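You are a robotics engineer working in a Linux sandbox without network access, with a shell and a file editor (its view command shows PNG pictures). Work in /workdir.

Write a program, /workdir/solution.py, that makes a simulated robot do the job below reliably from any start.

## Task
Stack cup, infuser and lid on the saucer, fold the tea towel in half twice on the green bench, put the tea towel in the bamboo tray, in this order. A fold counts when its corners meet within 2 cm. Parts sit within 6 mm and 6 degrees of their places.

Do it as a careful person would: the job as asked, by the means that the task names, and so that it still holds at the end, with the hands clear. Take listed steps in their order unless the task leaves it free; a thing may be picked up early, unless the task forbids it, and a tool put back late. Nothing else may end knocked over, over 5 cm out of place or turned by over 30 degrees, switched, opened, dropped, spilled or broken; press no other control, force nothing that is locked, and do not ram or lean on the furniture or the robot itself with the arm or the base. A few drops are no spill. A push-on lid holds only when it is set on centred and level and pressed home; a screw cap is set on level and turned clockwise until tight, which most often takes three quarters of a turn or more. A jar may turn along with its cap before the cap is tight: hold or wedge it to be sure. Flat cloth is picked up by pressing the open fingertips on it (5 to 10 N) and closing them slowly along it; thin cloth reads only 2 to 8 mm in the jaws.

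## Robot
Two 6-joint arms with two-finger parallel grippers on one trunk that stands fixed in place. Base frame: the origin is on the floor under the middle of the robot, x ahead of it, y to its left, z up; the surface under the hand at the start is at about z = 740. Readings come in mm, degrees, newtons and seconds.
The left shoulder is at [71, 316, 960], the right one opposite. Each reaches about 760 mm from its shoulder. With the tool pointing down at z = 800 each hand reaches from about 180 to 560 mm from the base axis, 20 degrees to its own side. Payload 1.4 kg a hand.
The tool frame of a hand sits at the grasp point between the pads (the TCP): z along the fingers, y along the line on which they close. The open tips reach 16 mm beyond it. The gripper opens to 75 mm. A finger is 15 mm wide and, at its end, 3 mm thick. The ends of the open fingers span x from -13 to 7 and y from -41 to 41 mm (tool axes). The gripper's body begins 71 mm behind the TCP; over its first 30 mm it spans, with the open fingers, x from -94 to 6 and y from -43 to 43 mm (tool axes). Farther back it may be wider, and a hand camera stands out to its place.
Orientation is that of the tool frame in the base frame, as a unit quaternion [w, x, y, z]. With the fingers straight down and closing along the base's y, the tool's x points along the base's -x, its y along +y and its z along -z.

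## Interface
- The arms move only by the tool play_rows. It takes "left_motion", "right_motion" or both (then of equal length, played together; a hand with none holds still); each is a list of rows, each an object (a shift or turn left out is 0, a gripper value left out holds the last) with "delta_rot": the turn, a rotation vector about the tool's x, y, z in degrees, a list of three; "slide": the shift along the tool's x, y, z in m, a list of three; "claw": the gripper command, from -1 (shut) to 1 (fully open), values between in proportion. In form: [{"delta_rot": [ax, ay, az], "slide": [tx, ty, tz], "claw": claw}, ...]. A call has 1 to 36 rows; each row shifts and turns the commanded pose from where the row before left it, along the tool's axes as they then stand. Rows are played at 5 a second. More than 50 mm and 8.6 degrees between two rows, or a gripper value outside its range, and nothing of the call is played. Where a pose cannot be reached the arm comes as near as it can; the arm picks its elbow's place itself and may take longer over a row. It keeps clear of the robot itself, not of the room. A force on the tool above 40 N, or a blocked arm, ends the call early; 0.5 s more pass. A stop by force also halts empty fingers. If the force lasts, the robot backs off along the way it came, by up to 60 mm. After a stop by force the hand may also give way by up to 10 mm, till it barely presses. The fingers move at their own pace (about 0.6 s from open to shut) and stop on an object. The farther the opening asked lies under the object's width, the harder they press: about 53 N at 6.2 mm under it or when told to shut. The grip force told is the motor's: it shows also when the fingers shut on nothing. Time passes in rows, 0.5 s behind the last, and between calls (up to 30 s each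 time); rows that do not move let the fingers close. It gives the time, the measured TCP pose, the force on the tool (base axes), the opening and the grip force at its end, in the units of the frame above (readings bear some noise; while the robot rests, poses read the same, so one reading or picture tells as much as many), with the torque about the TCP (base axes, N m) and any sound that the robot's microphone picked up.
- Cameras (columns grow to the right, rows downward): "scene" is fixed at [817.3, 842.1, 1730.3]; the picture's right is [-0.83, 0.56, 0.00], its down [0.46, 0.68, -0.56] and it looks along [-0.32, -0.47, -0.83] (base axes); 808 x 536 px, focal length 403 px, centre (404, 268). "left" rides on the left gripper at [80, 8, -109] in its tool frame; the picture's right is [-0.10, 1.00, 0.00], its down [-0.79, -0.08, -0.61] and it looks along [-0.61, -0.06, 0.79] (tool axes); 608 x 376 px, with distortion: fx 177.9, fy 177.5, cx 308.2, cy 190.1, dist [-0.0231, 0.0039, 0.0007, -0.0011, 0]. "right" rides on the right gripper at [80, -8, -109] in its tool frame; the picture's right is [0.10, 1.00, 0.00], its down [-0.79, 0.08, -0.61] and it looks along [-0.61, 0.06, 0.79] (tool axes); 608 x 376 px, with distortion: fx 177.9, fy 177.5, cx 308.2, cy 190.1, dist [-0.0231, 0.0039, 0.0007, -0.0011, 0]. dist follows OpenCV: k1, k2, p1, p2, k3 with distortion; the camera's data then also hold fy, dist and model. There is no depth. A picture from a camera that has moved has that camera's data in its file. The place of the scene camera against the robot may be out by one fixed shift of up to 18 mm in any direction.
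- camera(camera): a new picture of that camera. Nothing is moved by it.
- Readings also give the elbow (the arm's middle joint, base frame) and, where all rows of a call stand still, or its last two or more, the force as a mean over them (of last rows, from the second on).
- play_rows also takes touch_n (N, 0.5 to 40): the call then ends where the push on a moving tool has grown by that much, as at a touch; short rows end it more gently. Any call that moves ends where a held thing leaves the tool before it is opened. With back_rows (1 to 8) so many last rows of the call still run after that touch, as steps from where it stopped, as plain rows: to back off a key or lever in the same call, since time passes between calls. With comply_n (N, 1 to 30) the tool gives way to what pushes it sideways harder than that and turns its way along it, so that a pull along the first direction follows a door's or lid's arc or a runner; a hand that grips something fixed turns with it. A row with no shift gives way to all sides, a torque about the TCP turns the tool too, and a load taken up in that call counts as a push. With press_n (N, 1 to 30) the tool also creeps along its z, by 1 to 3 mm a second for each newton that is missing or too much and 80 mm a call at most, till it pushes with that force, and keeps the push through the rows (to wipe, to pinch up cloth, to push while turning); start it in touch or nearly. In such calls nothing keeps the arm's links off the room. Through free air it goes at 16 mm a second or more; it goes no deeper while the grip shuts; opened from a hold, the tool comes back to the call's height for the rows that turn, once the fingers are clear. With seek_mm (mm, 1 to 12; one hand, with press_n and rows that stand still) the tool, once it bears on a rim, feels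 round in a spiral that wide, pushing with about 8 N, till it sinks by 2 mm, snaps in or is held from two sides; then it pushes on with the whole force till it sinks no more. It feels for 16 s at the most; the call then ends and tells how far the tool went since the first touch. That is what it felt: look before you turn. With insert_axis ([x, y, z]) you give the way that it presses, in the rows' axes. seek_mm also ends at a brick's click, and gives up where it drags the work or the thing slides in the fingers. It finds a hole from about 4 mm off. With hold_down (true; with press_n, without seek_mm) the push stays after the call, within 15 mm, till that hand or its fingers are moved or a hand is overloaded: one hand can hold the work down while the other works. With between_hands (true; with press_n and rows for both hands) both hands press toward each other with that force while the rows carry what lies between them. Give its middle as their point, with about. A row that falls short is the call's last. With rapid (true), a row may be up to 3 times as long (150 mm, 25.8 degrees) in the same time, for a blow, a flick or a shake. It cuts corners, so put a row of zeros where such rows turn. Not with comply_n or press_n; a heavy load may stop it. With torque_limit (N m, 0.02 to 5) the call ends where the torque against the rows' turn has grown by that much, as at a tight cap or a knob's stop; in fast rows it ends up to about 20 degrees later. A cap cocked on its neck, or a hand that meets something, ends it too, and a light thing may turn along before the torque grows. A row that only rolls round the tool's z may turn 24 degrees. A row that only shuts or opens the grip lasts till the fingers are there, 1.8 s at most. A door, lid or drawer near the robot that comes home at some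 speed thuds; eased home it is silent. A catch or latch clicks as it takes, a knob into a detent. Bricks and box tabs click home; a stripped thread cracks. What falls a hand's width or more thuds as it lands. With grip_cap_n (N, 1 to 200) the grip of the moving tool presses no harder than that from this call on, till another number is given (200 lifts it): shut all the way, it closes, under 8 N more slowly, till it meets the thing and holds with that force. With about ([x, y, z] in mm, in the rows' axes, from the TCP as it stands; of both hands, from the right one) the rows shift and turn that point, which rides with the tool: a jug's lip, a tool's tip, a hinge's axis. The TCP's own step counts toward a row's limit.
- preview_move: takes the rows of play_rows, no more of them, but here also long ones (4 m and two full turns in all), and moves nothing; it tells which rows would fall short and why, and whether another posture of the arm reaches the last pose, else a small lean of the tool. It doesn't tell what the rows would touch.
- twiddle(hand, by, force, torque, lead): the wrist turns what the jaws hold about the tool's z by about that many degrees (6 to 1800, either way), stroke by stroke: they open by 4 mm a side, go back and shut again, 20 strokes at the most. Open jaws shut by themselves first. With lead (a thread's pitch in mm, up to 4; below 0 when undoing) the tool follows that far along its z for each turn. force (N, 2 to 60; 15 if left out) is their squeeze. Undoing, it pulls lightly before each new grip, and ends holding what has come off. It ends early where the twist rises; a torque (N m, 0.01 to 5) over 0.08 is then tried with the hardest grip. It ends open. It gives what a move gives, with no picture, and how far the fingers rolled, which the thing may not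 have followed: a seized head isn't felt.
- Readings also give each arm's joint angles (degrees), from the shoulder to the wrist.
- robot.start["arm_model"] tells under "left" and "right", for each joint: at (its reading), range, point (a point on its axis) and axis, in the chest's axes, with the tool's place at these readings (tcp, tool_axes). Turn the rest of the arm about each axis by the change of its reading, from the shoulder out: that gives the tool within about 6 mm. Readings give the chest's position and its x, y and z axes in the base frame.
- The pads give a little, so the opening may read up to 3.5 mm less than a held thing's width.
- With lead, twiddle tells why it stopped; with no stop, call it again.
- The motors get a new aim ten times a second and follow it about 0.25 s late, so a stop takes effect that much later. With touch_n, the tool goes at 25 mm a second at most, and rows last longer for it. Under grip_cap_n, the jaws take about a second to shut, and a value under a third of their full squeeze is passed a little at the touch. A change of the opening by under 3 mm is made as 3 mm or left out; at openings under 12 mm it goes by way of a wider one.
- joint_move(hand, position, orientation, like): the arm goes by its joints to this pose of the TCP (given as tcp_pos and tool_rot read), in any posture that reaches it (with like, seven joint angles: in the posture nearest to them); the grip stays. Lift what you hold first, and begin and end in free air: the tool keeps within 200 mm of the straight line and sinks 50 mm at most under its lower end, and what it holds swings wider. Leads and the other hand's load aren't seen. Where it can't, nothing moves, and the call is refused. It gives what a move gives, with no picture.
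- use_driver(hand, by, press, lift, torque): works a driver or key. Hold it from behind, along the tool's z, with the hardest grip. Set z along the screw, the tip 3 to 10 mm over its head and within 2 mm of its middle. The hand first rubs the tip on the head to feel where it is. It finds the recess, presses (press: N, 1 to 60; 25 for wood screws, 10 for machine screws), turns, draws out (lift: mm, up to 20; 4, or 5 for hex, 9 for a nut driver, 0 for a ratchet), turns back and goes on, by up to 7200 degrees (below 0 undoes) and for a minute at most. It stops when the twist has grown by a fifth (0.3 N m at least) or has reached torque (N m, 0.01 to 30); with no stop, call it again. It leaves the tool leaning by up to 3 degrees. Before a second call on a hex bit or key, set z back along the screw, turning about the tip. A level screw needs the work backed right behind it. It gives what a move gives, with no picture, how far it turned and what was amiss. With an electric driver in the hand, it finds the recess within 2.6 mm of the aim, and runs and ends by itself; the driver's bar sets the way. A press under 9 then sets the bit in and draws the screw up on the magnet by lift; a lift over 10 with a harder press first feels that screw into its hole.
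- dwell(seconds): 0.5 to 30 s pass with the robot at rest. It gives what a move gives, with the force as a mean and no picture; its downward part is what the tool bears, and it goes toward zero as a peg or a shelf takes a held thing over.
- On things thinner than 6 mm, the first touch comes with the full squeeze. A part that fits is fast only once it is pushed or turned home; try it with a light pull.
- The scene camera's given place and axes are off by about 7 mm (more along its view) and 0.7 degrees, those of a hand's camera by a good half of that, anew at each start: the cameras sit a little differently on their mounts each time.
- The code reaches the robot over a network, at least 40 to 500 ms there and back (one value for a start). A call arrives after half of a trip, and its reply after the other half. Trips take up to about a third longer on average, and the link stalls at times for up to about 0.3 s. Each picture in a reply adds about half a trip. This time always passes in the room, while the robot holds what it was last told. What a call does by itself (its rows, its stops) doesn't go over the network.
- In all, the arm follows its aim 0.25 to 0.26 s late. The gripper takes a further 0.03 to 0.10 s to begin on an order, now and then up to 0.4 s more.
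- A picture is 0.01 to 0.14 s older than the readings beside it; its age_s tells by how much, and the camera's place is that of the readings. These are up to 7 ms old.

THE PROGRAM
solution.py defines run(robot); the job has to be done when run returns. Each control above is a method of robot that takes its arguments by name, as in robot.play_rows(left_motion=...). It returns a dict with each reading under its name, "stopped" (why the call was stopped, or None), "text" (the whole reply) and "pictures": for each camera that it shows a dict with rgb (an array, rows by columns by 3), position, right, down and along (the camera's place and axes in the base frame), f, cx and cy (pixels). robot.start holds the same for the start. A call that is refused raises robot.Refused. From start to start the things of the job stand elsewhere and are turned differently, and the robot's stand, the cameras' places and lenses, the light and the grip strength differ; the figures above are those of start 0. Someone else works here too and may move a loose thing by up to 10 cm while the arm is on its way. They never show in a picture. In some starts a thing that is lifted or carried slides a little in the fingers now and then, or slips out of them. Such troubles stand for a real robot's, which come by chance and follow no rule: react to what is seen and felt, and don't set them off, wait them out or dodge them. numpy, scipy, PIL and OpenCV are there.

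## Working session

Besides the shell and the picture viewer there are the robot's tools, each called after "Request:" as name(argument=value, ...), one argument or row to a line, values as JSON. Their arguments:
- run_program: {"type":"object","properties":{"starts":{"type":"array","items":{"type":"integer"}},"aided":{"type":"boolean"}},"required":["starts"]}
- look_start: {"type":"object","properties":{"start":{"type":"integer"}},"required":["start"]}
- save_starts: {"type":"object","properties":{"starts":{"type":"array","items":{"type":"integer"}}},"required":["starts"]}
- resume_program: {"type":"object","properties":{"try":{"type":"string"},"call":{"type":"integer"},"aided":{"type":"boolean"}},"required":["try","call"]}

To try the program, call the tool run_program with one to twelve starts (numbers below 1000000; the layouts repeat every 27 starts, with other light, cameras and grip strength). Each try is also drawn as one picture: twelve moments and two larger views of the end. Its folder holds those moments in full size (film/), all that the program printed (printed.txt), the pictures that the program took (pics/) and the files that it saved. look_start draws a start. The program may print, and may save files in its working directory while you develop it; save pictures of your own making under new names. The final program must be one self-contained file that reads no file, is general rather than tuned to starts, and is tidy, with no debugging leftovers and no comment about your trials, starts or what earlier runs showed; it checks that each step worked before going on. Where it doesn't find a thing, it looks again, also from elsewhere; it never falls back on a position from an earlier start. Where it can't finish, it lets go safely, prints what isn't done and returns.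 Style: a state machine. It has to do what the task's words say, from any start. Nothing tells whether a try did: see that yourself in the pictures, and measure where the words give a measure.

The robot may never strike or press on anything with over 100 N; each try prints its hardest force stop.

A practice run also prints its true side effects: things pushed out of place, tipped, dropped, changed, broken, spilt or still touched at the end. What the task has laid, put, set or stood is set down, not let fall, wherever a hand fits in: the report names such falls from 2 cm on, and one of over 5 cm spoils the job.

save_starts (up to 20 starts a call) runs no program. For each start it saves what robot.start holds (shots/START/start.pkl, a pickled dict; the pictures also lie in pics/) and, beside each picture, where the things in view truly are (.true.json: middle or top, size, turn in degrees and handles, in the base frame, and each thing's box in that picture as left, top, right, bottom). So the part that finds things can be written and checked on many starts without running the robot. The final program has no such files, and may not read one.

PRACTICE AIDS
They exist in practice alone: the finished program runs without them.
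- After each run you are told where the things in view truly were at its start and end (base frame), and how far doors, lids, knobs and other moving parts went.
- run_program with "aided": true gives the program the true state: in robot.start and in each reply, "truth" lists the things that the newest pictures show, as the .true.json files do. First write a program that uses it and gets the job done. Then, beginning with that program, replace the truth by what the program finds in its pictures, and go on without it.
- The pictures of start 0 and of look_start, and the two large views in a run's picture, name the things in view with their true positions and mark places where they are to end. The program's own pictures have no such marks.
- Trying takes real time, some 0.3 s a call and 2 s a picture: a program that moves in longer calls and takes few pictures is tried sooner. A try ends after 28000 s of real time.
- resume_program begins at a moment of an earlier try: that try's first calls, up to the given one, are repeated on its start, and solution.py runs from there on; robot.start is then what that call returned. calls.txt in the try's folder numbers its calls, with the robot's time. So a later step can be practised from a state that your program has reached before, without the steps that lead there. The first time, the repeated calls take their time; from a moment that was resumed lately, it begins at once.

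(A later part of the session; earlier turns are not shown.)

```bash
cd /workdir; cat dev/xp.py; cat dev/xq.py
```

```text
import sys;sys.path.insert(0,'/workdir/dev')
from core import *
from rec import Rec
import os,time
np.set_printoptions(precision=1,suppress=True,linewidth=200)
START=int(os.getcwd().split('start')[-1].split('_')[0]) if 'start' in os.getcwd() else -1
def ok(h,p,m=3):
    q,o=inverse(h,p);return o<-2 and (q>JOINT_LOW+m).all() and (q<JOINT_HIGH-m).all()
def tiltfor(h,p,yaw,lo=0,lean=0):
    for t in range(lo,66,2):
        if ok(h,Pose(p,pointing_down(yaw,t,lean))): return t
def tip(p,R,h=0): return Pose(at(p,h)-16*R[:,2],R)
class X:
    def __init__(s,robot):
        s.r=Rec(robot);s.b=Body(s.r);s.r.body=s.b
    def towel(s,tag,*cams):
        r=s.r;r.tag=tag;s.b.look('scene');t=r.things().get('tea towel')
        for h in cams:
            s.b.look(h);t=t or r.things().get('tea towel')
        if not t: print(tag,'no truth');return
        C=np.array(t['own_corners']);print(f'[{len(r.log)}]',tag,C.astype(int).tolist(),t['top_z'],t['lies_open'],'d01,32,03,12',np.array([norm(C[i]-C[j]) for i,j in((0,1),(3,2),(0,3),(1,2))]));return C
    def views(s,c):
        for x,z,tl,yw in((300,950,5,0),(420,930,15,-30)):
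            s.b.move({h:[Pose(np.array([x,c[1]+230*SIDE[h],z]),pointing_down(yw*SIDE[h],tl))] for h in HANDS})
            for h in HANDS: s.b.look(h)
    def pinch(s,G,W,force=7,rows=8,look=True,above=60):
        b,r=s.b,s.r;H=list(G)
        up=lambda d:{h:G[h].shifted(d*UP) for h in H}
        b.move({h:[up(above)[h]] for h in H},opening=W);r.tag='above'
        for h in H: b.look(h)
        b.move({h:[up(10)[h]] for h in H},speed=100);b.settle(up(10),1.0);r.show('low',*H)
        ax={'insert_axis':(-UP@G[H[0]].R).tolist()}
        b.move({h:[up(3)[h]] for h in H},speed=40)
        b.play({h:[{}]*7 for h in H},press_n=force,**ax);r.show('press',*H);r.tag='press'
        if look:
            for h in H: b.look(h)
        for k in range(5):
            st=b.grip(H,0,max(2,int(rows*b.opening(H[0])/W)),press_n=force,**ax);r.show('pinch',*H)
            if not st: break
        r.tag='pinch'
        if look:
            for h in H: b.look(h)
def variant():
    import fcntl
    with open('/workdir/dev/queue.txt','r+') as f:
        fcntl.flock(f,fcntl.LOCK_EX);L=f.read().split('\n');f.seek(0);f.truncate();f.write('\n'.join(L[1:]))
    print('VARIANT',L[0]);return eval(L[0])
def resumed(robot,run):
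    import pickle
    p=[p for p in pickle.load(open(f'/workdir/runs/{run}/data.pkl','rb'))['pics'] if 'x' in p][-1]
    x=X.__new__(X);x.r=Rec(robot);b=x.b=x.r.body=Body.__new__(Body);b.robot=x.r;b.state=robot.start;b.chroma=p['chroma']
    b.calibration=Calibration([0,0]);b.calibration.x=p['x'];b.calibration.P=p['P'];return x
def fit(h,p,yaw,z,lo=0,lean=0):
    for t in range(lo,66,2):
        q=tip(p,pointing_down(yaw,t,lean),z)
        if ok(h,q,5): return q
    raise Exception('reach')
def swung(h,p,R,z,axis=None):
    if axis is None: axis=np.cross(unit((np.array(p[:2])-SHOULDER[h][:2]).tolist()+[0]),UP)
    for s in range(0,66,2):
        q=tip(p,turn(s*axis)@R,z)
        if ok(h,q,5): return q
    raise Exception('reach')
def arc(run,top,low,n=7):
    a=np.linspace(0,np.arccos(low/top),n+1)[1:];return list(zip(run*np.sin(a)/np.sin(a[-1]),top*np.cos(a)))
def squeeze(b,H,goal,step,**k):
    for _ in range(5):
        w={h:b.opening(h) for h in H};n=max(2,int(max(abs(v-goal) for v in w.values())/step))
        st=b.play({h:[{'claw':claw(o),'delta_rot':[0,0,.02*(-1)**i]} for i,o in enumerate(np.linspace(w[h],goal,n+1)[1:])]+[{}]*2 for h in H},**k)
        if not st: break
def pinch2(x,G,W=75,F=7,step=3.75,above=60):
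    b,r=x.b,x.r;H=list(G);up=lambda d:{h:G[h].shifted(d*UP) for h in H}
    b.move({h:[up(above)[h],up(12)[h]] for h in H},opening=W);b.settle(up(10),1.0);b.move({h:[up(4)[h]] for h in H},speed=40)
    ax={'insert_axis':(-UP@G[H[0]].R).tolist()}
    b.play({h:[{}]*6 for h in H},press_n=F,**ax);p0={h:b.pose(h).p for h in H};M=[r.last[h+'_moment'] for h in H]
    squeeze(b,H,0,step,press_n=F,**ax)
    print('pinch off',[(p0[h]-G[h].p).round(1).tolist() for h in H],'drift',[(b.pose(h).p-p0[h]).round(1).tolist() for h in H],'M',M,'w',[b.opening(h) for h in H],'g',[r.last[h+'_grasp_force'] for h in H])
def laypath(hang,low=12,drag=25):
    """(run,height) for tips; hang = cloth below the tips"""
    return [(0,hang+28),(95,hang-12),(95+.35*hang,.68*hang),(95+.62*hang,.33*hang),(95+.8*hang,low+4),(95+.8*hang+drag,low)]
def gaps(C): return max(norm(a-b) for a in C for b in C).round(1)
def fold1(x,W=60,F=6,inset=40,x0=None):
    b,r=x.b,x.r
    C=x.towel('start');c=C.mean(0);x.views(c)
    bench=b.calibration.bench.p;edge=bench[0]-350;wall=bench[1]-258
    ex=unit(C[1]+C[2]-C[0]-C[3]);ex[2]=0;ey=np.cross(UP,ex);yaw=heading(ex)
    pts={'right':(C[0]+C[1])/2+inset*ey,'left':(C[2]+C[3])/2-inset*ey}
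    pinch2(x,{h:tip(pts[h],pointing_down(yaw-90*SIDE[h],0)) for h in HANDS},W=W,F=F);C=x.towel('pinched',*HANDS)
    print('leaves',[((C[i]-b.pose(h).p)@ex).round(1) for i,h in enumerate(['right','right','left','left'])])
    half=norm(pts['left']-pts['right'])/2;hang=156-W/2
    x0=x0 or max(edge+60,285);cy=wall+228+22
    P=lambda cx,y,z,yw,l=0:{h:swung(h,np.array([cx,y,0])+SIDE[h]*half*rot_z(yw)[:,1],rot_z(yw)@rot_y(l)@pointing_down(-90*SIDE[h],0),z) for h in HANDS}
    def go(L,**k):
        Q=[P(*a) for a in L];st=b.move({h:[q[h] for q in Q] for h in HANDS},**k)
        if st: print(st)
    e=x0+hang
    go([(c[0],c[1],60,yaw),(c[0]*.7+.3*(e-220),c[1],hang,yaw/2),(e-220,cy,hang+42,0)],speed=120);x.towel('top',*HANDS)
    go([(e-130,cy,hang-2,0),(e-75,cy,.72*hang,0),(e-40,cy,.38*hang,0),(e-18,cy,18,0),(e,cy,10,0)],speed=120)
    squeeze(b,HANDS,45,12)
    b.move({h:[b.pose(h).shifted(40*UP+np.array([15,0,0])),b.pose(h).shifted(130*UP)] for h in HANDS},speed=150)
    return x.towel('strip',*HANDS)
def fold2(x,C,u=35,tl=10,F=5,H=195,run=265,dx=0):
    b,r=x.b,x.r;h='right';wall=b.calibration.bench.p[1]-258
    A=(C[0]+C[1])/2;B=(C[2]+C[3])/2;ey=unit(B-A);ey[2]=0;ex=np.cross(ey,UP);yaw=heading(ex)
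    m=(A+B)/2+u*ex;R=pointing_down(yaw,tl)
    b.move({'left':[Pose(np.array([400,m[1]+330,930.]),pointing_down(-70,35))],'right':[swung(h,m,R,100)]})
    pinch2(x,{h:tip(m,R)},F=F);C=x.towel('pinched2',*HANDS);print('leaves',(C-b.pose(h).p)@ey)
    v0=max(0,wall+65+run-m[1])
    P=lambda v,z,l=0,k=1:swung(h,m+v*ey+k*dx*ex,turn(l*ex)@R,z)
    b.move({h:[P(0,70,k=0),P(v0*.4,140,k=.5),P(v0,H)]},speed=100);b.settle({h:P(v0,H)},3);r.show('top',h);print('dir',b.pose(h).R[:,2]*57);x.towel('top2',*HANDS)
    k=run/265
    b.move({h:[P(v0-55*k,H-3),P(v0-120*k,.9*H),P(v0-178*k,.68*H,5)]},speed=100);x.towel('laying2',*HANDS)
    b.move({h:[P(v0-222*k,.38*H,12),P(v0-245*k,.15*H,20),P(v0-255*k,12,20),P(v0-run,10,20)]},speed=100);r.show('down',h)
    squeeze(b,[h],45,10);end=b.pose(h)
    b.move({h:[end.shifted(45*UP-10*ey),end.shifted(120*UP+60*ey)]},speed=150)
    C=x.towel('fold2',*HANDS);print('GAP',gaps(C));return C
from xp import *
def I(a): return np.round(np.asarray(a)).astype(int).tolist()
def corners(x,tag,*cams):
    r=x.r;r.tag=tag;x.b.look('scene');t=r.things().get('tea towel')
    for h in cams:
        x.b.look(h);t=t or r.things().get('tea towel')
    x.t=t
    for k in range(len(r.pics)-1,-1,-1):
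        g=r.pics[k].get('truth');g=g and {a['name']:a for a in (g['things'] if isinstance(g,dict) else g)}.get('green bench')
        if g: break
    return x.b.calibration.bench.apply(np.array(t['own_corners'])-g['top'])
def pinch3(x,G,W,F,step,above=60):
    b,r=x.b,x.r;H=list(G);up=lambda d:{h:G[h].shifted(d*UP) for h in H}
    b.move({h:[up(above)[h],up(12)[h]] for h in H},opening=W);b.settle(up(10),1.0);b.move({h:[up(4)[h]] for h in H},speed=40)
    ax={'insert_axis':(-UP@G[H[0]].R).tolist()}
    b.play({h:[{}]*6 for h in H},press_n=F,**ax)
    squeeze(b,H,0,step,press_n=F,**ax)
    return [b.opening(h) for h in H]
def f1(x,W=48,F=7,step=10,inset=40):
    b,r=x.b,x.r
    x.views(corners(x,'start').mean(0));C=C0=corners(x,'start');c=C.mean(0)
    bench=b.calibration.bench.p;edge=bench[0]-350;wall=bench[1]-258
    ex=unit(C[1]+C[2]-C[0]-C[3]);ex[2]=0;ey=np.cross(UP,ex);yaw=heading(ex)
    pts={'right':(C[0]+C[1])/2+inset*ey,'left':(C[2]+C[3])/2-inset*ey}
    w=pinch3(x,{h:tip(pts[h],pointing_down(yaw-90*SIDE[h],0)) for h in HANDS},W,F,step);C=corners(x,'pinched')
    s=f"F1 w{w} moved{I((C-C0)@ex)}"
    half=norm(pts['left']-pts['right'])/2;hang=138
    x0=max(edge+60,285);cy=wall+228+40
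    P=lambda cx,y,z,yw,l=0:{h:swung(h,np.array([cx,y,0])+SIDE[h]*half*rot_z(yw)[:,1],rot_z(yw)@rot_y(l)@pointing_down(-90*SIDE[h],0),z) for h in HANDS}
    def go(L,**k):
        Q=[P(*a) for a in L];st=b.move({h:[q[h] for q in Q] for h in HANDS},**k)
        if st: print(st)
    e=x0+hang
    go([(c[0],c[1],60,yaw),(c[0]*.7+.3*(e-220),c[1],hang,yaw/2),(e-220,cy,hang+42,0)],speed=120);C=corners(x,'top');s+=f" hangz{I(C[:,2]-740)}"
    go([(e-130,cy,hang-2,0),(e-75,cy,.72*hang,0),(e-40,cy,.38*hang,0),(e-18,cy,18,0),(e,cy,10,0)],speed=120)
    squeeze(b,HANDS,45,12)
    b.move({h:[b.pose(h).shifted(40*UP+np.array([15,0,0])),b.pose(h).shifted(130*UP)] for h in HANDS},speed=150)
    C=corners(x,'strip',*HANDS);print(f'[{len(r.log)}]',s,'-> top-bottom',I(C[0]-C[1]),I(C[3]-C[2]),x.t['top_z']);return C
def f2(x,C,W=75,step=3.75,u=35,tl=10,F=5,H=195,run=265,dx=0):
    b,r=x.b,x.r;h='right';wall=b.calibration.bench.p[1]-258;C0=C
    A=(C[0]+C[1])/2;B=(C[2]+C[3])/2;ey=unit(B-A);ey[2]=0;ex=np.cross(ey,UP);yaw=heading(ex)
    m=(A+B)/2+u*ex;R=pointing_down(yaw,tl)
    b.move({'left':[Pose(np.array([400,m[1]+330,930.]),pointing_down(-70,35))],'right':[swung(h,m,R,100)]})
    w=pinch3(x,{h:tip(m,R)},W,F,step);C=corners(x,'pinched2',h);s=f"F2 w{w} moved{I((C-C0)@ey)}"
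    v0=max(0,wall+65+run-m[1])
    P=lambda v,z,l=0,k=1:swung(h,m+v*ey+k*dx*ex,turn(l*ex)@R,z)
    b.move({h:[P(0,70,k=0)]},speed=100);C=corners(x,'part2');s+=f" at70{I((C-b.pose(h).p)@ey)}"
    b.move({h:[P(v0*.4,140,k=.5),P(v0,H)]},speed=100);b.settle({h:P(v0,H)},3);C=corners(x,'top2','left')
    k=run/265
    b.move({h:[P(v0-55*k,H-3),P(v0-120*k,.9*H),P(v0-178*k,.68*H,5),P(v0-222*k,.38*H,12),P(v0-245*k,.15*H,20),P(v0-255*k,12,20),P(v0-run,10,20)]},speed=100)
    squeeze(b,[h],45,10);end=b.pose(h)
    b.move({h:[end.shifted(45*UP-10*ey),end.shifted(120*UP+60*ey)]},speed=150)
    C=corners(x,'fold2',*HANDS);print(f'[{len(r.log)}]',s,'->',I((C-C.mean(0))[:,:2]),'GAP',gaps(C),x.t['top_z']);return C,ex,ey
def bite(x,h,inner,out,R,W,F=7):
    b=x.b;G=tip(inner+W/2*out,R)
    b.move({h:[G.shifted(70*UP),G.shifted(18*UP)]},opening=W);b.settle({h:G.shifted(16*UP)},1.0);b.move({h:[G.shifted(8*UP)]},speed=40)
    ax={'insert_axis':(-UP@R).tolist()}
    b.play({h:[{}]*6},press_n=F,**ax)
    for _ in range(5):
        w=b.opening(h);n=max(2,int(w/5));d=(-out*w/2/n)@R/1000
        st=b.play({h:[{'claw':claw(o),'slide':d.tolist(),'delta_rot':[0,0,.02*(-1)**i]} for i,o in enumerate(np.linspace(w,0,n+1)[1:])]+[{}]*2},press_n=F,**ax)
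        if not st: break
    return b.opening(h)
def carry(x,C,ex,ey,u=65,a=32,lean=0,H=250):
    b,r=x.b,x.r;h='right';tray=b.calibration.bench.p+[-150,-370,0];c=C.mean(0);e=(C-c)@ey
    R=turn(lean*ex)@pointing_down(heading(ex),0);p=c+u*ex+(e.min()-a)*ey;W=min(75,e.max()-e.min()+a+12)
    R=swung(h,p+W/2*ey,R,0,ey*-1).R
    w=bite(x,h,p,ey,R,W);C=corners(x,'bite',*HANDS);s=f"CARRY w{w} gap{gaps(C)}"
    P=lambda q,z,yw=0:swung(h,q,rot_z(yw)@R,z)
    b.move({h:[P(p-10*ey,60),P(p-60*ey,150),P(p-150*ey,H)]},speed=120);C=corners(x,'hang','left');s+=f" hang{gaps(C)}"
    T=lambda v:np.array([tray[0]-144+v,tray[1]+u-78,0]);yw=-90-heading(ex)
    b.move({h:[P((p-150*ey+T(30))/2,H,yw/2),P(T(20),H,yw)]},speed=120);C=corners(x,'over')
    b.move({h:[P(T(30),205,yw),P(T(90),180,yw),P(T(160),130,yw),P(T(205),70,yw),P(T(222),30,yw),P(T(230),18,yw)]},speed=100);C=corners(x,'laid',h)
    squeeze(b,[h],36,8);end=b.pose(h)
    b.move({h:[end.shifted(-50*end.R[:,2]),end.shifted(150*UP+np.array([-80,0,0]))]},speed=120)
    C=corners(x,'end',h);print(f'[{len(r.log)}]',s,'->',I((C-C.mean(0))[:,:2]),'GAP',gaps(C),x.t['top_z'],x.t['lies_open'],'outline',I((np.array(x.t['corners'])-tray)[:,:2]))

def zfold(x,C,u=72,a=35,tl=25,H=400,lead=25,top=200,low=16,over=0,s0=20):
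    b,r=x.b,x.r;h='right'
    A=(C[0]+C[1])/2;B=(C[2]+C[3])/2;ey=unit(B-A);ey[2]=0;ex=np.cross(ey,UP);yaw=heading(ex)
    p=A+u*ex+a*ey;R=pointing_down(yaw,tl);L=norm(B-A)-a
    b.move({'left':[Pose(np.array([480,B[1]+130,930.]),pointing_down(-100,30))],'right':[swung(h,p,R,100)]})
    w=bite(x,h,p,-ey,R,a+10);C=corners(x,'bite',h);s=f"Z w{w} bite{I((C[:2]-b.pose(h).p)@ey)}"
    def P(v,z,l=0):
        for k in range(0,70,2):
            for dt in (0,5,10,15):
                q=tip(p+v*ey,turn((l+k)*ex)@pointing_down(yaw,tl+dt),z)
                if ok(h,q,5): return q
        raise Exception(('reach',v,z))
    b.move({h:[P(0,40),P(s0*.3,150),P(s0*.6,280),P(s0,H)]},speed=120);C=corners(x,'hang','left');s+=f" hang{I(C[2:]-at(p,0))}"
    f=s0+L-H+10
    b.move({h:[P(f+lead+30,H-8),P(f+lead+(L-310),310),P(f+lead+(L-top),top)]},speed=120);C=corners(x,'half','left');s+=f" half{I(C[2:]-at(p,0))}"
    foot=(C[2]+C[3])/2;v=(foot-p)@ey+a-over;dx=((foot-p)@ex+u)*ex;c=(foot-p)@ey+(L+a)/2;rad=c-v
    Q=lambda ang,k,z=0:P(c-k*rad*np.cos(np.radians(ang)),z+k*rad*np.sin(np.radians(ang))).shifted(dx*(1-ang/90))
    b.move({h:[Q(75,.97),Q(55,.95),Q(35,.95),Q(18,.96),Q(0,.97,low+8),Q(0,1,low)]},speed=100);C=corners(x,'down',h,'left');s+=f" down{I((C-C.mean(0))[:,:2])}"
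    squeeze(b,[h],40,8);end=b.pose(h)
    b.move({h:[end.shifted(-50*end.R[:,2]),end.shifted(130*UP)]},speed=120)
    C=corners(x,'fold2',*HANDS);print(f'[{len(r.log)}]',s,'->',I((C-C.mean(0))[:,:2]),'GAP',gaps(C),x.t['top_z']);return C,ex,ey
def reach(h,p,R,z,ax,m=5):
    best=None
    across=np.cross(ax,UP)
    for l in sorted(range(-60,61,5),key=abs):
        for t in sorted(range(-30,31,5),key=abs):
            c=abs(l)*.4+abs(t)+1e-3*(l*l+t*t)
            if best and c>=best[0]: break
            q=tip(p,turn(l*ax)@turn(t*across)@R,z)
            if ok(h,q,m): best=(c,q,l,t);break
    if not best: raise Exception(('reach',h,p,z))
    LOG.append((h[0],best[2],best[3]));return best[1]
LOG=[]
def g1(x,W=48,F=7,step=10,inset=35,tn=25,tf=32,d=-1,apart=15):
    b,r=x.b,x.r
    x.views(corners(x,'start').mean(0));C=C0=corners(x,'start');c=C.mean(0)
    bench=b.calibration.bench.p;edge=bench[0]-350;wall=bench[1]-258
    ex=unit(C[1]+C[2]-C[0]-C[3]);ex[2]=0;ey=np.cross(UP,ex);yaw=heading(ex)
    far,near=('left','right') if c[1]>-20 else ('right','left')
    pts={near:(C[0]+C[3])/2+inset*ex,far:(C[1]+C[2])/2-inset*ex};tl={near:tn,far:tf};sg={near:-1,far:1}
    G={h:tip(pts[h],pointing_down(yaw,tl[h])) for h in HANDS};print('far',far,[ok(h,G[h]) for h in HANDS])
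    b.move({h:[reach(h,pts[h]+SIDE[h]*60*ey,G[h].R,120,ex)] for h in HANDS})
    w=pinch3(x,G,W,F,step);C=corners(x,'pinched')
    s=f"G1 w{w} moved{I((C-C0)@ey)}"
    half=norm(pts['left']-pts['right'])/2+2;hang=210
    cx=max(edge+15,285)+inset+half
    P=lambda cx,y,z,yw:{h:reach(h,np.array([cx,y,0])+sg[h]*half*towards(yw),pointing_down(yw,tl[h],apart*SIDE[h]),z,towards(yw)) for h in HANDS}
    def go(L,**k):
        Q=[P(*a) for a in L];st=b.move({h:[q[h] for q in Q] for h in HANDS},**k)
        if st or 'reach' in r.last['text']: print(st,[l for l in r.last['text'].split('\n') if 'reach' in l])
    e=np.clip(-20,wall+150,wall+290)+d*114
    go([(c[0],c[1],60,yaw),((c[0]+cx)/2,c[1],hang-20,yaw/2),(cx,e-d*(hang+82),hang+42,0)],speed=120);C=corners(x,'top');s+=f" hangz{I(C[:,2]-740)}"
    go([(cx,e-d*(hang-8),hang-2,0),(cx,e-d*.54*hang,.72*hang,0),(cx,e-d*.26*hang,.38*hang,0),(cx,e-d*18,18,0),(cx,e,10,0)],speed=120)
    squeeze(b,HANDS,45,12)
    b.move({h:[b.pose(h).shifted(40*UP+np.array([0,d*15,0])),reach(h,b.pose(h).p+[0,SIDE[h]*60,0],pointing_down(0,tl[h]),130,ex)] for h in HANDS},speed=150)
    C=corners(x,'half',*HANDS);print(f'[{len(r.log)}]',s,'->',I(C[0]-C[3]),I(C[1]-C[2]),x.t['top_z'],I(C[:,:2]));print([l for l in LOG if l[2]]);return C
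def g2(x,C,Ws=48,Wo=48,F=7,step=10,ins=25,ino=35,tl=22,first=0,d=1,hang=136,lean=0,low=10,e=None):
    b,r=x.b,x.r;C0=C
    bench=b.calibration.bench.p;edge=bench[0]-350
    A=(C[0]+C[3])/2;B=(C[1]+C[2])/2;ex=unit(B-A);ex[2]=0;ey=np.cross(UP,ex);yaw=heading(ex);m=(A+B)/2
    sp,op,sg='right','left',-1
    pts={op:m+sg*ino*ey,sp:m+sg*(222-ins)*ey}
    G={h:tip(pts[h],pointing_down(yaw-90*SIDE[h],tl)) for h in HANDS}
    b.move({h:[G[h].shifted(120*UP+SIDE[h]*50*ey),G[h].shifted(50*UP)] for h in HANDS})
    if first:
        w=pinch3(x,{sp:G[sp]},Ws,F,step,30)
        b.move({sp:[G[sp].shifted(first*UP)]},speed=60);corners(x,'first',op)
        w+=pinch3(x,{op:G[op]},Wo,F,step,30)
    else: w=pinch3(x,G,Ws,F,step,30)
    C=corners(x,'pinched2',*HANDS);s=f"G2 w{w} moved{I((C-C0)@ex)}"
    half=norm(pts['left']-pts['right'])/2+1;c=(pts['left']+pts['right'])/2
    P=lambda cx,z,l=0,yw=0:{h:reach(h,np.array([cx,c[1],0])+SIDE[h]*half*rot_z(yw)[:,1],rot_y(d*l)@pointing_down(yw-90*SIDE[h],tl),z,rot_z(yw)[:,1]) for h in HANDS}
    def go(L,**k):
        Q=[P(*a) for a in L];st=b.move({h:[q[h] for q in Q] for h in HANDS},**k)
        if st or 'reach' in r.last['text']: print(st,[l for l in r.last['text'].split('\n') if 'reach' in l])
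    e=e or max(edge+40,290)+hang
    go([(c[0],60,0,yaw),(c[0]*.7+.3*(e-d*220),hang,0,yaw/2),(e-d*220,hang+42)],speed=120);C=corners(x,'top2',*HANDS);s+=f" hangz{I(C[:,2]-740)}"
    go([(e-d*130,hang-2,.3*lean),(e-d*75,.72*hang,.6*lean),(e-d*40,.38*hang,.9*lean),(e-d*18,20,lean),(e,low,lean)],speed=120);C=corners(x,'down2');s+=f" down {gaps(C)}"
    squeeze(b,HANDS,30 if lean<25 else 14,12);print([b.pose(h).p+16*b.pose(h).R[:,2] for h in HANDS])
    b.move({h:[b.pose(h).shifted(-40*b.pose(h).R[:,2]+np.array([d*8,0,0])),reach(h,c+SIDE[h]*150*ey,pointing_down(-90*SIDE[h],tl),130,ey)] for h in HANDS},speed=150)
    C=corners(x,'fold2',*HANDS);print(f'[{len(r.log)}]',s,'->',I((C-C.mean(0))[:,:2]),'GAP',gaps(C),x.t['top_z']);return C
def carry2(x,C,side=-1,u=78,a=35,lean=8,H=250,F=7,run=(20,25,70,150,195,212,220)):
    b,r=x.b,x.r;h='right';tray=b.calibration.bench.p+[-150,-370,0];c=C.mean(0);c[2]=740
    ex,ey=np.eye(3)[:2];out=side*ey
    edge=c+u*ex+(0 if side>0 else -218)*ey;p=edge-a*out;W=a+14
    R=rot_x(-side*lean)@pointing_down(0,0)
    for t in range(0,40,5):
        R=rot_x(-side*lean)@pointing_down(0,t)
        if ok(h,tip(p+W/2*out,R,40),5): break
    b.move({'left':[Pose(np.array([400,c[1]+230,930.]),pointing_down(-90,30))],'right':[reach(h,p,R,110,ex)]})
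    w=bite(x,h,p,out,R,W,F);C=corners(x,'bite',*HANDS);s=f"CARRY t{t} w{w} gap{gaps(C)} {I((C-b.pose(h).p)@ey)}"
    P=lambda q,z,yw=0:reach(h,q,rot_z(yw)@R,z,towards(yw))
    b.move({h:[P(p,60),P(p-40*out,150),P(p-100*out,H)]},speed=120);C=corners(x,'hang','left');s+=f" hang{gaps(C)}"
    T=lambda v:np.array([tray[0]+side*(v-144),tray[1]+u-78,0]);yw=-90
    b.move({h:[P((p-100*out+T(30))/2,H,yw/2),P(T(run[0]),H,yw)]},speed=120);C=corners(x,'over');s+=f" z{I(C[:,2]-740)}"
    b.move({h:[P(T(v),z,yw) for v,z in zip(run[1:],(205,180,125,65,30,17))]},speed=100);C=corners(x,'laid',h);s+=f" laid{gaps(C)}"
    squeeze(b,[h],36,8);end=b.pose(h)
    b.move({h:[end.shifted(-50*end.R[:,2]),end.shifted(150*UP-side*80*ex)]},speed=120)
    C=corners(x,'end',h);print(f'[{len(r.log)}]',s,'->',I((C-C.mean(0))[:,:2]),'GAP',gaps(C),x.t['top_z'],x.t['lies_open'],'outline',I((b.calibration.bench.apply(np.array(x.t['corners'])-[595,0,740])-tray)[:,:2]))
def rows_of(poses,widths):
    return [{'slide':((q.p-p.p)@p.R/1000).tolist(),'delta_rot':(turn_of(p.R.T@q.R)+[0,0,.02*(-1)**i]).tolist(),'claw':claw(w)} for i,(p,q,w) in enumerate(zip(poses,poses[1:],widths))]
def bite2(x,h,inner,out,R0,W,F=7,hh=7,lmax=20,step=4):
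    b=x.b;ax=np.cross(out,UP)*-1
    def pose(w):
        l=min(lmax,np.degrees(np.arctan2(hh,w+3)));T=turn(l*ax);R=T@R0
        return Pose(at(inner,hh)+w/2*(T@out)-16*R[:,2],R)
    G=pose(W);assert (pose(W).R[:,2]@out)<0.01 or True
    b.move({h:[G.shifted(60*UP),G.shifted(14*UP)]},opening=W);b.settle({h:G.shifted(12*UP)},1.0);b.move({h:[G.shifted(4*UP)]},speed=40)
    b.play({h:[{}]*6},press_n=F,insert_axis=(-UP@G.R).tolist());print('pressed',b.pose(h).p-G.p,x.r.last[h+'_moment']);corners(x,'press',h)
    for _ in range(5):
        w=b.opening(h);ws=np.linspace(w,0,max(2,int(w/step))+1)
        st=b.play({h:rows_of([pose(max(v,6)) for v in ws],ws[1:])+[{}]*2},press_n=F,insert_axis=(-UP@b.pose(h).R).tolist())
        if not st: break
    return b.opening(h)
def carry3(x,C,a=48,hh=7,lmax=20,H=285,F=7,dg=-55):
    b,r=x.b,x.r;h='right';tray=b.calibration.bench.p+[-150,-370,0];c=C.mean(0);c[2]=740
    out=-towards(dg);p=c-a*out;W=a+16;R=pointing_down(dg+90,0)
    b.move({'left':[Pose(np.array([420,c[1]+200,900.]),pointing_down(-110,30))],'right':[reach(h,p,R,110,towards(dg+90))]})
    w=bite2(x,h,p,out,R,W,F,hh,lmax);C=corners(x,'bite',*HANDS);s=f"CARRY w{w} gap{gaps(C)} {I(C-b.pose(h).p)}"
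    P=lambda q,z,yw=0:reach(h,q,rot_z(yw)@R,z,towards(dg+90+yw))
    b.move({h:[P(p,60),P(p-50*out,160),P(p-130*out,H)]},speed=120);C=corners(x,'hang','left');s+=f" hang{gaps(C)}"
    yw=-90;fw=rot_z(yw)@out;T=lambda v:tray+(136-a+v)*fw
    b.move({h:[P((p-130*out+T(-240))/2,H,yw/2),P(T(-255),H,yw)]},speed=120);C=corners(x,'over')
    b.move({h:[P(T(v),z,yw) for v,z in ((-245,245),(-190,220),(-100,160),(-35,85),(-8,35),(0,18))]},speed=100);C=corners(x,'laid',h);s+=f" laid{gaps(C)}"
    squeeze(b,[h],40,8);end=b.pose(h)
    b.move({h:[end.shifted(-50*end.R[:,2]),end.shifted(150*UP-80*fw)]},speed=120)
    C=corners(x,'end',h);print(f'[{len(r.log)}]',s,'->',I((C-C.mean(0))[:,:2]),'GAP',gaps(C),x.t['top_z'],x.t['lies_open'],'outline',I((b.calibration.bench.apply(np.array(x.t['corners'])-[595,0,740])-tray)[:,:2]))
```

```bash
cd /workdir; cat dev/rec.py dev/tutil.py dev/build.py; cat /tmp/v4.py /tmp/t.py /tmp/l.py; python3 /tmp/l.py; ls shots/0 shots/0/pics; cat shots/0/pics/*scene.true.json | head -c 5000
```

```text
"""Recorder proxy for experiments."""
import pickle,time,numpy as np
class Rec:
    def __init__(s,robot):
        s.r=robot;s.start=robot.start;s.Refused=robot.Refused;s.log=[];s.pics=[];s.last=robot.start;s.tag='';s.truth=robot.start.get('truth');s.t0=time.time();s.body=None
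    def __getattr__(s,name):
        f=getattr(s.r,name)
        def g(**k):
            r=f(**k)
            if 'truth' in r: s.truth=r['truth']
            if 't' in r: s.last=r
            s.log.append((name,k,{a:b for a,b in r.items() if a!='pictures'},s.tag))
            if name=='camera':
                c=k['camera'];p=dict(r['pictures'][c]);p.update(cam=c,tag=s.tag,call=len(s.log),truth=r.get('truth'),state={a:b for a,b in s.last.items() if a not in('pictures','truth')})
                if s.body is not None: p['x']=s.body.calibration.x.copy();p['P']=s.body.calibration.P.copy();p['chroma']=dict(s.body.chroma)
                s.pics.append(p)
            return r
        return g
    def things(s):
        t=s.truth;t=t['things'] if isinstance(t,dict) and 'things' in t else t
        return {x['name']:x for x in t}
    def show(s,tag,*hands):
        r=s.last;o=f"[{len(s.log)}] {tag} t={r['t']} real={time.time()-s.t0:.0f}"
        for h in hands: o+=f" | {h[0]} {s.body.pose(h).p.round(1)} F={r[h+'_wrist_force']} w={r[h+'_width']} g={r[h+'_grasp_force']}"
        print(o,r['stopped'] or '')
    def save(s): pickle.dump({'log':s.log,'pics':s.pics,'start':s.start},open('data.pkl','wb'))
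import sys,pickle,json,time;sys.path.insert(0,'/workdir/dev')
from core import *
np.set_printoptions(precision=2,suppress=True,linewidth=200)
def campose(p):
    u,_,v=np.linalg.svd(np.c_[p['right'],p['down'],p['along']]);return Pose(np.array(p['position']),u@v)
def readpose(st,h,p=None):
    R=Rotation.from_quat(st[h+'_tool_rot'],scalar_first=True).as_matrix()
    return Pose(np.array(st[h+'_tcp_pos']),R)
def shot(s):
    d=pickle.load(open(f'/workdir/shots/{s}/start.pkl','rb'));T={}
    for c in['scene','left','right']:
        T.update({x['name']:x for x in json.load(open(f'/workdir/shots/{s}/pics/000_{c}.true.json'))['things']})
    return d,T
def tr(r):
    t=r['truth'] if isinstance(r,dict) and 'truth' in r else r;t=t['things'] if isinstance(t,dict) and 'things' in t else t
    return {x['name']:x for x in t}
def grid(ims,cols,name='/tmp/a.png',k=1):
    ims=[np.clip(i,0,255).astype(np.uint8) for i in ims];h=max(i.shape[0] for i in ims);w=max(i.shape[1] for i in ims)
    ims=[np.pad(i if i.ndim==3 else np.dstack([i]*3),((0,h-i.shape[0]),(0,w-i.shape[1]),(0,0))) for i in ims]
    while len(ims)%cols: ims.append(ims[0]*0)
    m=np.vstack([np.hstack(ims[i:i+cols]) for i in range(0,len(ims),cols)])
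    if k!=1: m=cv2.resize(m,None,fx=k,fy=k,interpolation=cv2.INTER_AREA if k<1 else cv2.INTER_CUBIC)
    cv2.imwrite(name,m[...,::-1])
def dots(im,uv,col=(255,0,0),r=1):
    for u in np.reshape(uv,(-1,2)): cv2.circle(im,(int(round(np.clip(u[0],-999,9999))),int(round(np.clip(u[1],-999,9999)))),r,col,-1)
import glob,sys
src=''.join(open(f).read() for f in sorted(glob.glob('/workdir/src/[a-z]_*.py')))
open('/workdir/dev/core.py','w').write(src)
if len(sys.argv)>1: open('/workdir/solution.py','w').write(src)
# v4 RUNS items cols : small crops; item = cam:tag
import sys;sys.path.insert(0,'/workdir/dev')
from tutil import *
ims=[]
for run in sys.argv[1].split(','):
    import glob
    run=glob.glob(f'/workdir/runs/{run}*')[0]
    d=pickle.load(open(f'{run}/data.pkl','rb'))
    for item in sys.argv[2].split(','):
        cam,tag=item.split(':')
        L=[p for p in d['pics'] if p['cam'][0]==cam and p['tag']==tag]
        if not L: ims.append(np.zeros((260,330,3)));continue
        p=L[-1];im=np.array(p['rgb']).astype(np.uint8)
        if cam=='s':
            t=tr(p['truth']).get('tea towel') if p['truth'] else None;c=Picture(p,campose(p)).project(np.array([t['centre']]))[0].astype(int) if t else np.array([400,268])
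            im=np.pad(im,((100,100),(100,100),(0,0)))[c[1]+35:c[1]+165,c[0]+18:c[0]+183];im=cv2.resize(im,(330,260),interpolation=cv2.INTER_CUBIC)
        else: im=np.ascontiguousarray(im[::-1,::-1][116:376,139:469])
        cv2.putText(im,f"{run.split('/')[-1][:3]} {cam} {tag}",(5,14),0,.5,(255,255,0),1);ims.append(im)
grid(ims,int(sys.argv[3]) if len(sys.argv)>3 else len(sys.argv[2].split(',')))
import sys,pickle,glob
for run in sys.argv[1:]:
  for f in glob.glob(f'/workdir/runs/{run}*/data.pkl'):
    d=pickle.load(open(f,'rb'))
    for i,(n,k,r,tag) in enumerate(d['log']):
        if n=='camera': continue
        L=[l for l in r['text'].split('\n') if not l.startswith(('t:','left_','right_','chest','truth')) and 'allow a turn' not in l]
        if L: print(i+1,tag,r['left_tcp_pos'],r['right_tcp_pos'],' | '.join(L)[:330])
import sys;sys.path.insert(0,'/workdir/dev')
from tutil import *
for s in range(27):
    d,T=shot(s);b=np.array(T['green bench']['top']);C=np.array(T['tea towel']['own_corners']) if 'tea towel' in T else np.zeros((4,3));c=C.mean(0)
    f=lambda n:(T[n]['centre'][:2] if n in T else None)
    I=lambda a:None if a is None else [int(v) for v in a]
    print(s,'bench',I(b[:2]),'towel',I(c[:2]),'yaw',int(heading(C[1]-C[0])),'sau',I(f('saucer')),'dy',int(f('saucer')[1]-62-(b[1]-258)) if f('saucer') else None,'cup',I(f('infuser cup')),'inf',I(f('steel infuser')),'lid',I(f('cup lid')),'L',I(d['left_tcp_pos']),'R',I(d['right_tcp_pos']))
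0 bench [595, 50] towel [421, 46] yaw -3 sau [477, 398] dy 544 cup [308, 425] inf [432, 558] lid [693, 327] L [174, 531, 1024] R [274, 15, 957]
1 bench [495, -50] towel [337, -51] yaw -2 sau [372, 409] dy 655 cup [217, 299] inf [336, 251] lid [661, 382] L [308, 245, 958] R [274, 5, 958]
2 bench [545, 50] towel [424, 60] yaw 0 sau [454, 390] dy 536 cup [258, 361] inf [590, 336] lid [391, 543] L [299, 361, 1032] R [271, 26, 958]
3 bench [545, 0] towel [471, 16] yaw 1 sau [475, 334] dy 530 cup [268, 405] inf [715, 350] lid [452, 471] L [351, 294, 978] R [272, -16, 958]
4 bench [545, -200] towel [385, -202] yaw 1 sau [438, 134] dy 530 cup [281, 247] inf [660, 63] lid [560, 215] L [310, 123, 1003] R [294, -157, 1003]
5 bench [595, 50] towel [427, 63] yaw 4 sau [473, 415] dy 561 cup [319, 376] inf [652, 495] lid [688, 261] L [319, 369, 995] R [272, -7, 958]
6 bench [545, -50] towel [429, -54] yaw 0 sau [333, 410] dy 656 cup [327, 246] inf [656, 260] lid [629, 418] L [324, 224, 979] R [268, -55, 1001]
7 bench [545, 50] towel [452, 55] yaw 6 sau [441, 368] dy 514 cup [276, 360] inf [682, 299] lid [537, 513] L [178, 530, 994] R [273, -9, 958]
8 bench [545, -50] towel [397, -29] yaw -3 sau [486, 256] dy 502 cup [264, 371] inf [743, 234] lid [476, 386] L [374, 283, 957] R [322, -86, 958]
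9 bench [495, 0] towel [351, 26] yaw -2 sau [403, 325] dy 521 cup [216, 439] inf [615, 293] lid [432, 503] L [321, 286, 1001] R [273, 7, 958]
10 bench [595, 0] towel [443, 15] yaw 3 sau [479, 338] dy 534 cup [338, 399] inf [713, 211] lid [514, 471] L [201, 518, 959] R [272, -20, 959]
11 bench [495, -50] towel [336, -19] yaw 0 sau [363, 295] dy 541 cup [215, 260] inf [627, 168] lid [457, 450] L [214, 510, 957] R [270, -44, 958]
12 bench [545, -100] towel [390, -106] yaw 0 sau [291, 284] dy 580 cup [503, 393] inf [667, 73] lid [657, 306] L [344, 194, 958] R [268, -54, 984]
13 bench [595, -50] towel [490, -47] yaw 6 sau [355, 435] dy 681 cup [320, 268] inf [667, 305] lid [548, 328] L [360, 251, 958] R [268, -55, 958]
14 bench [595, 0] towel [417, 13] yaw -2 sau [454, 385] dy 581 cup [322, 310] inf [652, 352] lid [570, 512] L [283, 276, 990] R [273, 8, 959]
15 bench [495, -50] towel [341, -20] yaw 3 sau [374, 298] dy 544 cup [215, 325] inf [579, 139] lid [489, 474] L [324, 227, 988] R [270, -24, 959]
16 bench [595, 0] towel [507, -8] yaw 1 sau [516, 313] dy 509 cup [318, 414] inf [720, 327] lid [512, 450] L [307, 302, 1012] R [269, -48, 958]
17 bench [545, 0] towel [378, -2] yaw 1 sau [460, 343] dy 539 cup [242, 377] inf [599, 383] lid [731, 358] L [301, 255, 957] R [273, -22, 958]
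18 bench [545, -100] towel [397, -107] yaw 2 sau [483, 215] dy 511 cup [241, 248] inf [700, 361] lid [716, 233] L [325, 224, 958] R [318, -99, 959]
19 bench [545, -50] towel [376, -58] yaw -2 sau [400, 442] dy 688 cup [330, 254] inf [613, 257] lid [542, 420] L [202, 517, 959] R [271, -26, 959]
20 bench [495, -50] towel [378, -41] yaw -3 sau [359, 265] dy 511 cup [213, 267] inf [640, 184] lid [363, 417] L [336, 204, 978] R [269, -47, 958]
21 bench [595, -100] towel [460, -94] yaw 0 sau [493, 241] dy 537 cup [328, 221] inf [675, 129] lid [557, 397] L [327, 223, 982] R [321, -94, 957]
22 bench [545, 0] towel [459, 31] yaw -14 sau [382, 490] dy 686 cup [291, 305] inf [534, 354] lid [660, 500] L [209, 614, 959] R [273, -1, 959]
23 bench [645, -150] towel [510, -144] yaw 0 sau [557, 174] dy 520 cup [374, 231] inf [737, 51] lid [531, 325] L [261, 462, 957] R [348, -182, 958]
24 bench [595, -100] towel [445, -89] yaw 0 sau [469, 238] dy 534 cup [326, 282] inf [615, 227] lid [602, 385] L [236, 492, 957] R [317, -103, 958]
25 bench [545, -50] towel [387, -20] yaw 1 sau [457, 272] dy 518 cup [269, 379] inf [635, 170] lid [646, 341] L [317, 270, 1004] R [272, -32, 982]
26 bench [495, -100] towel [336, -109] yaw -1 sau [366, 341] dy 637 cup [212, 256] inf [593, 196] lid [615, 346] L [341, 268, 959] R [399, -301, 959]
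shots/0:
pics
start.pkl

shots/0/pics:
000_left.json
000_left.png
000_left.true.json
000_right.json
000_right.png
000_right.true.json
000_scene.json
000_scene.png
000_scene.true.json
{"time_s": 0.0, "things": [{"name": "saucer", "centre": [477.0, 398.0, 748.0], "size": [124.0, 124.0, 17.0], "yaw": -87.0, "tilt": 0, "foot_top_z": [740.0, 757.0], "box": [390, 283, 436, 323]}, {"name": "infuser cup", "centre": [308.0, 425.0, 776.0], "size": [101.0, 71.0, 72.0], "yaw": 109.0, "tilt": 0, "foot_top_z": [740.0, 812.0], "box": [451, 255, 485, 289]}, {"name": "steel infuser", "centre": [432.0, 558.0, 769.0], "size": [72.0, 72.0, 58.0], "yaw": 110.0, "tilt": 0, "foot_top_z": [740.0, 798.0], "box": [450, 320, 479, 349]}, {"name": "cup lid", "centre": [693.0, 327.0, 755.0], "size": [62.0, 62.0, 31.0], "yaw": -67.0, "tilt": 0, "foot_top_z": [740.0, 771.0], "box": [319, 313, 343, 335]}, {"name": "tea towel", "centre": [421.0, 46.0, 741.0], "corners": [[566.0, -190.0, 741.0], [589.0, 267.0, 741.0], [275.0, 281.0, 743.0], [256.0, -173.0, 741.0]], "top_z": 752.0, "own_corners": [[256.0, -173.0, 741.0], [566.0, -190.0, 741.0], [589.0, 267.0, 741.0], [275.0, 281.0, 743.0]], "lies_open": 0.99, "box": [291, 161, 445, 291]}, {"name": "green bench", "top": [595.0, 50.0, 740.0], "size": [1180.0, 680.0], "yaw": -90.0}, {"name": "linen tray", "top": [445.0, -320.0, 745.0], "size": [213.0, 288.0], "yaw": -90.0}, {"name": "bamboo tray", "centre": [445.0, -320.0, 755.0], "size": [225.0, 300.0, 30.0], "yaw": -90.0, "tilt": 0, "foot_top_z": [740.0, 770.0], "box": [254, 122, 356, 191]}]}
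```

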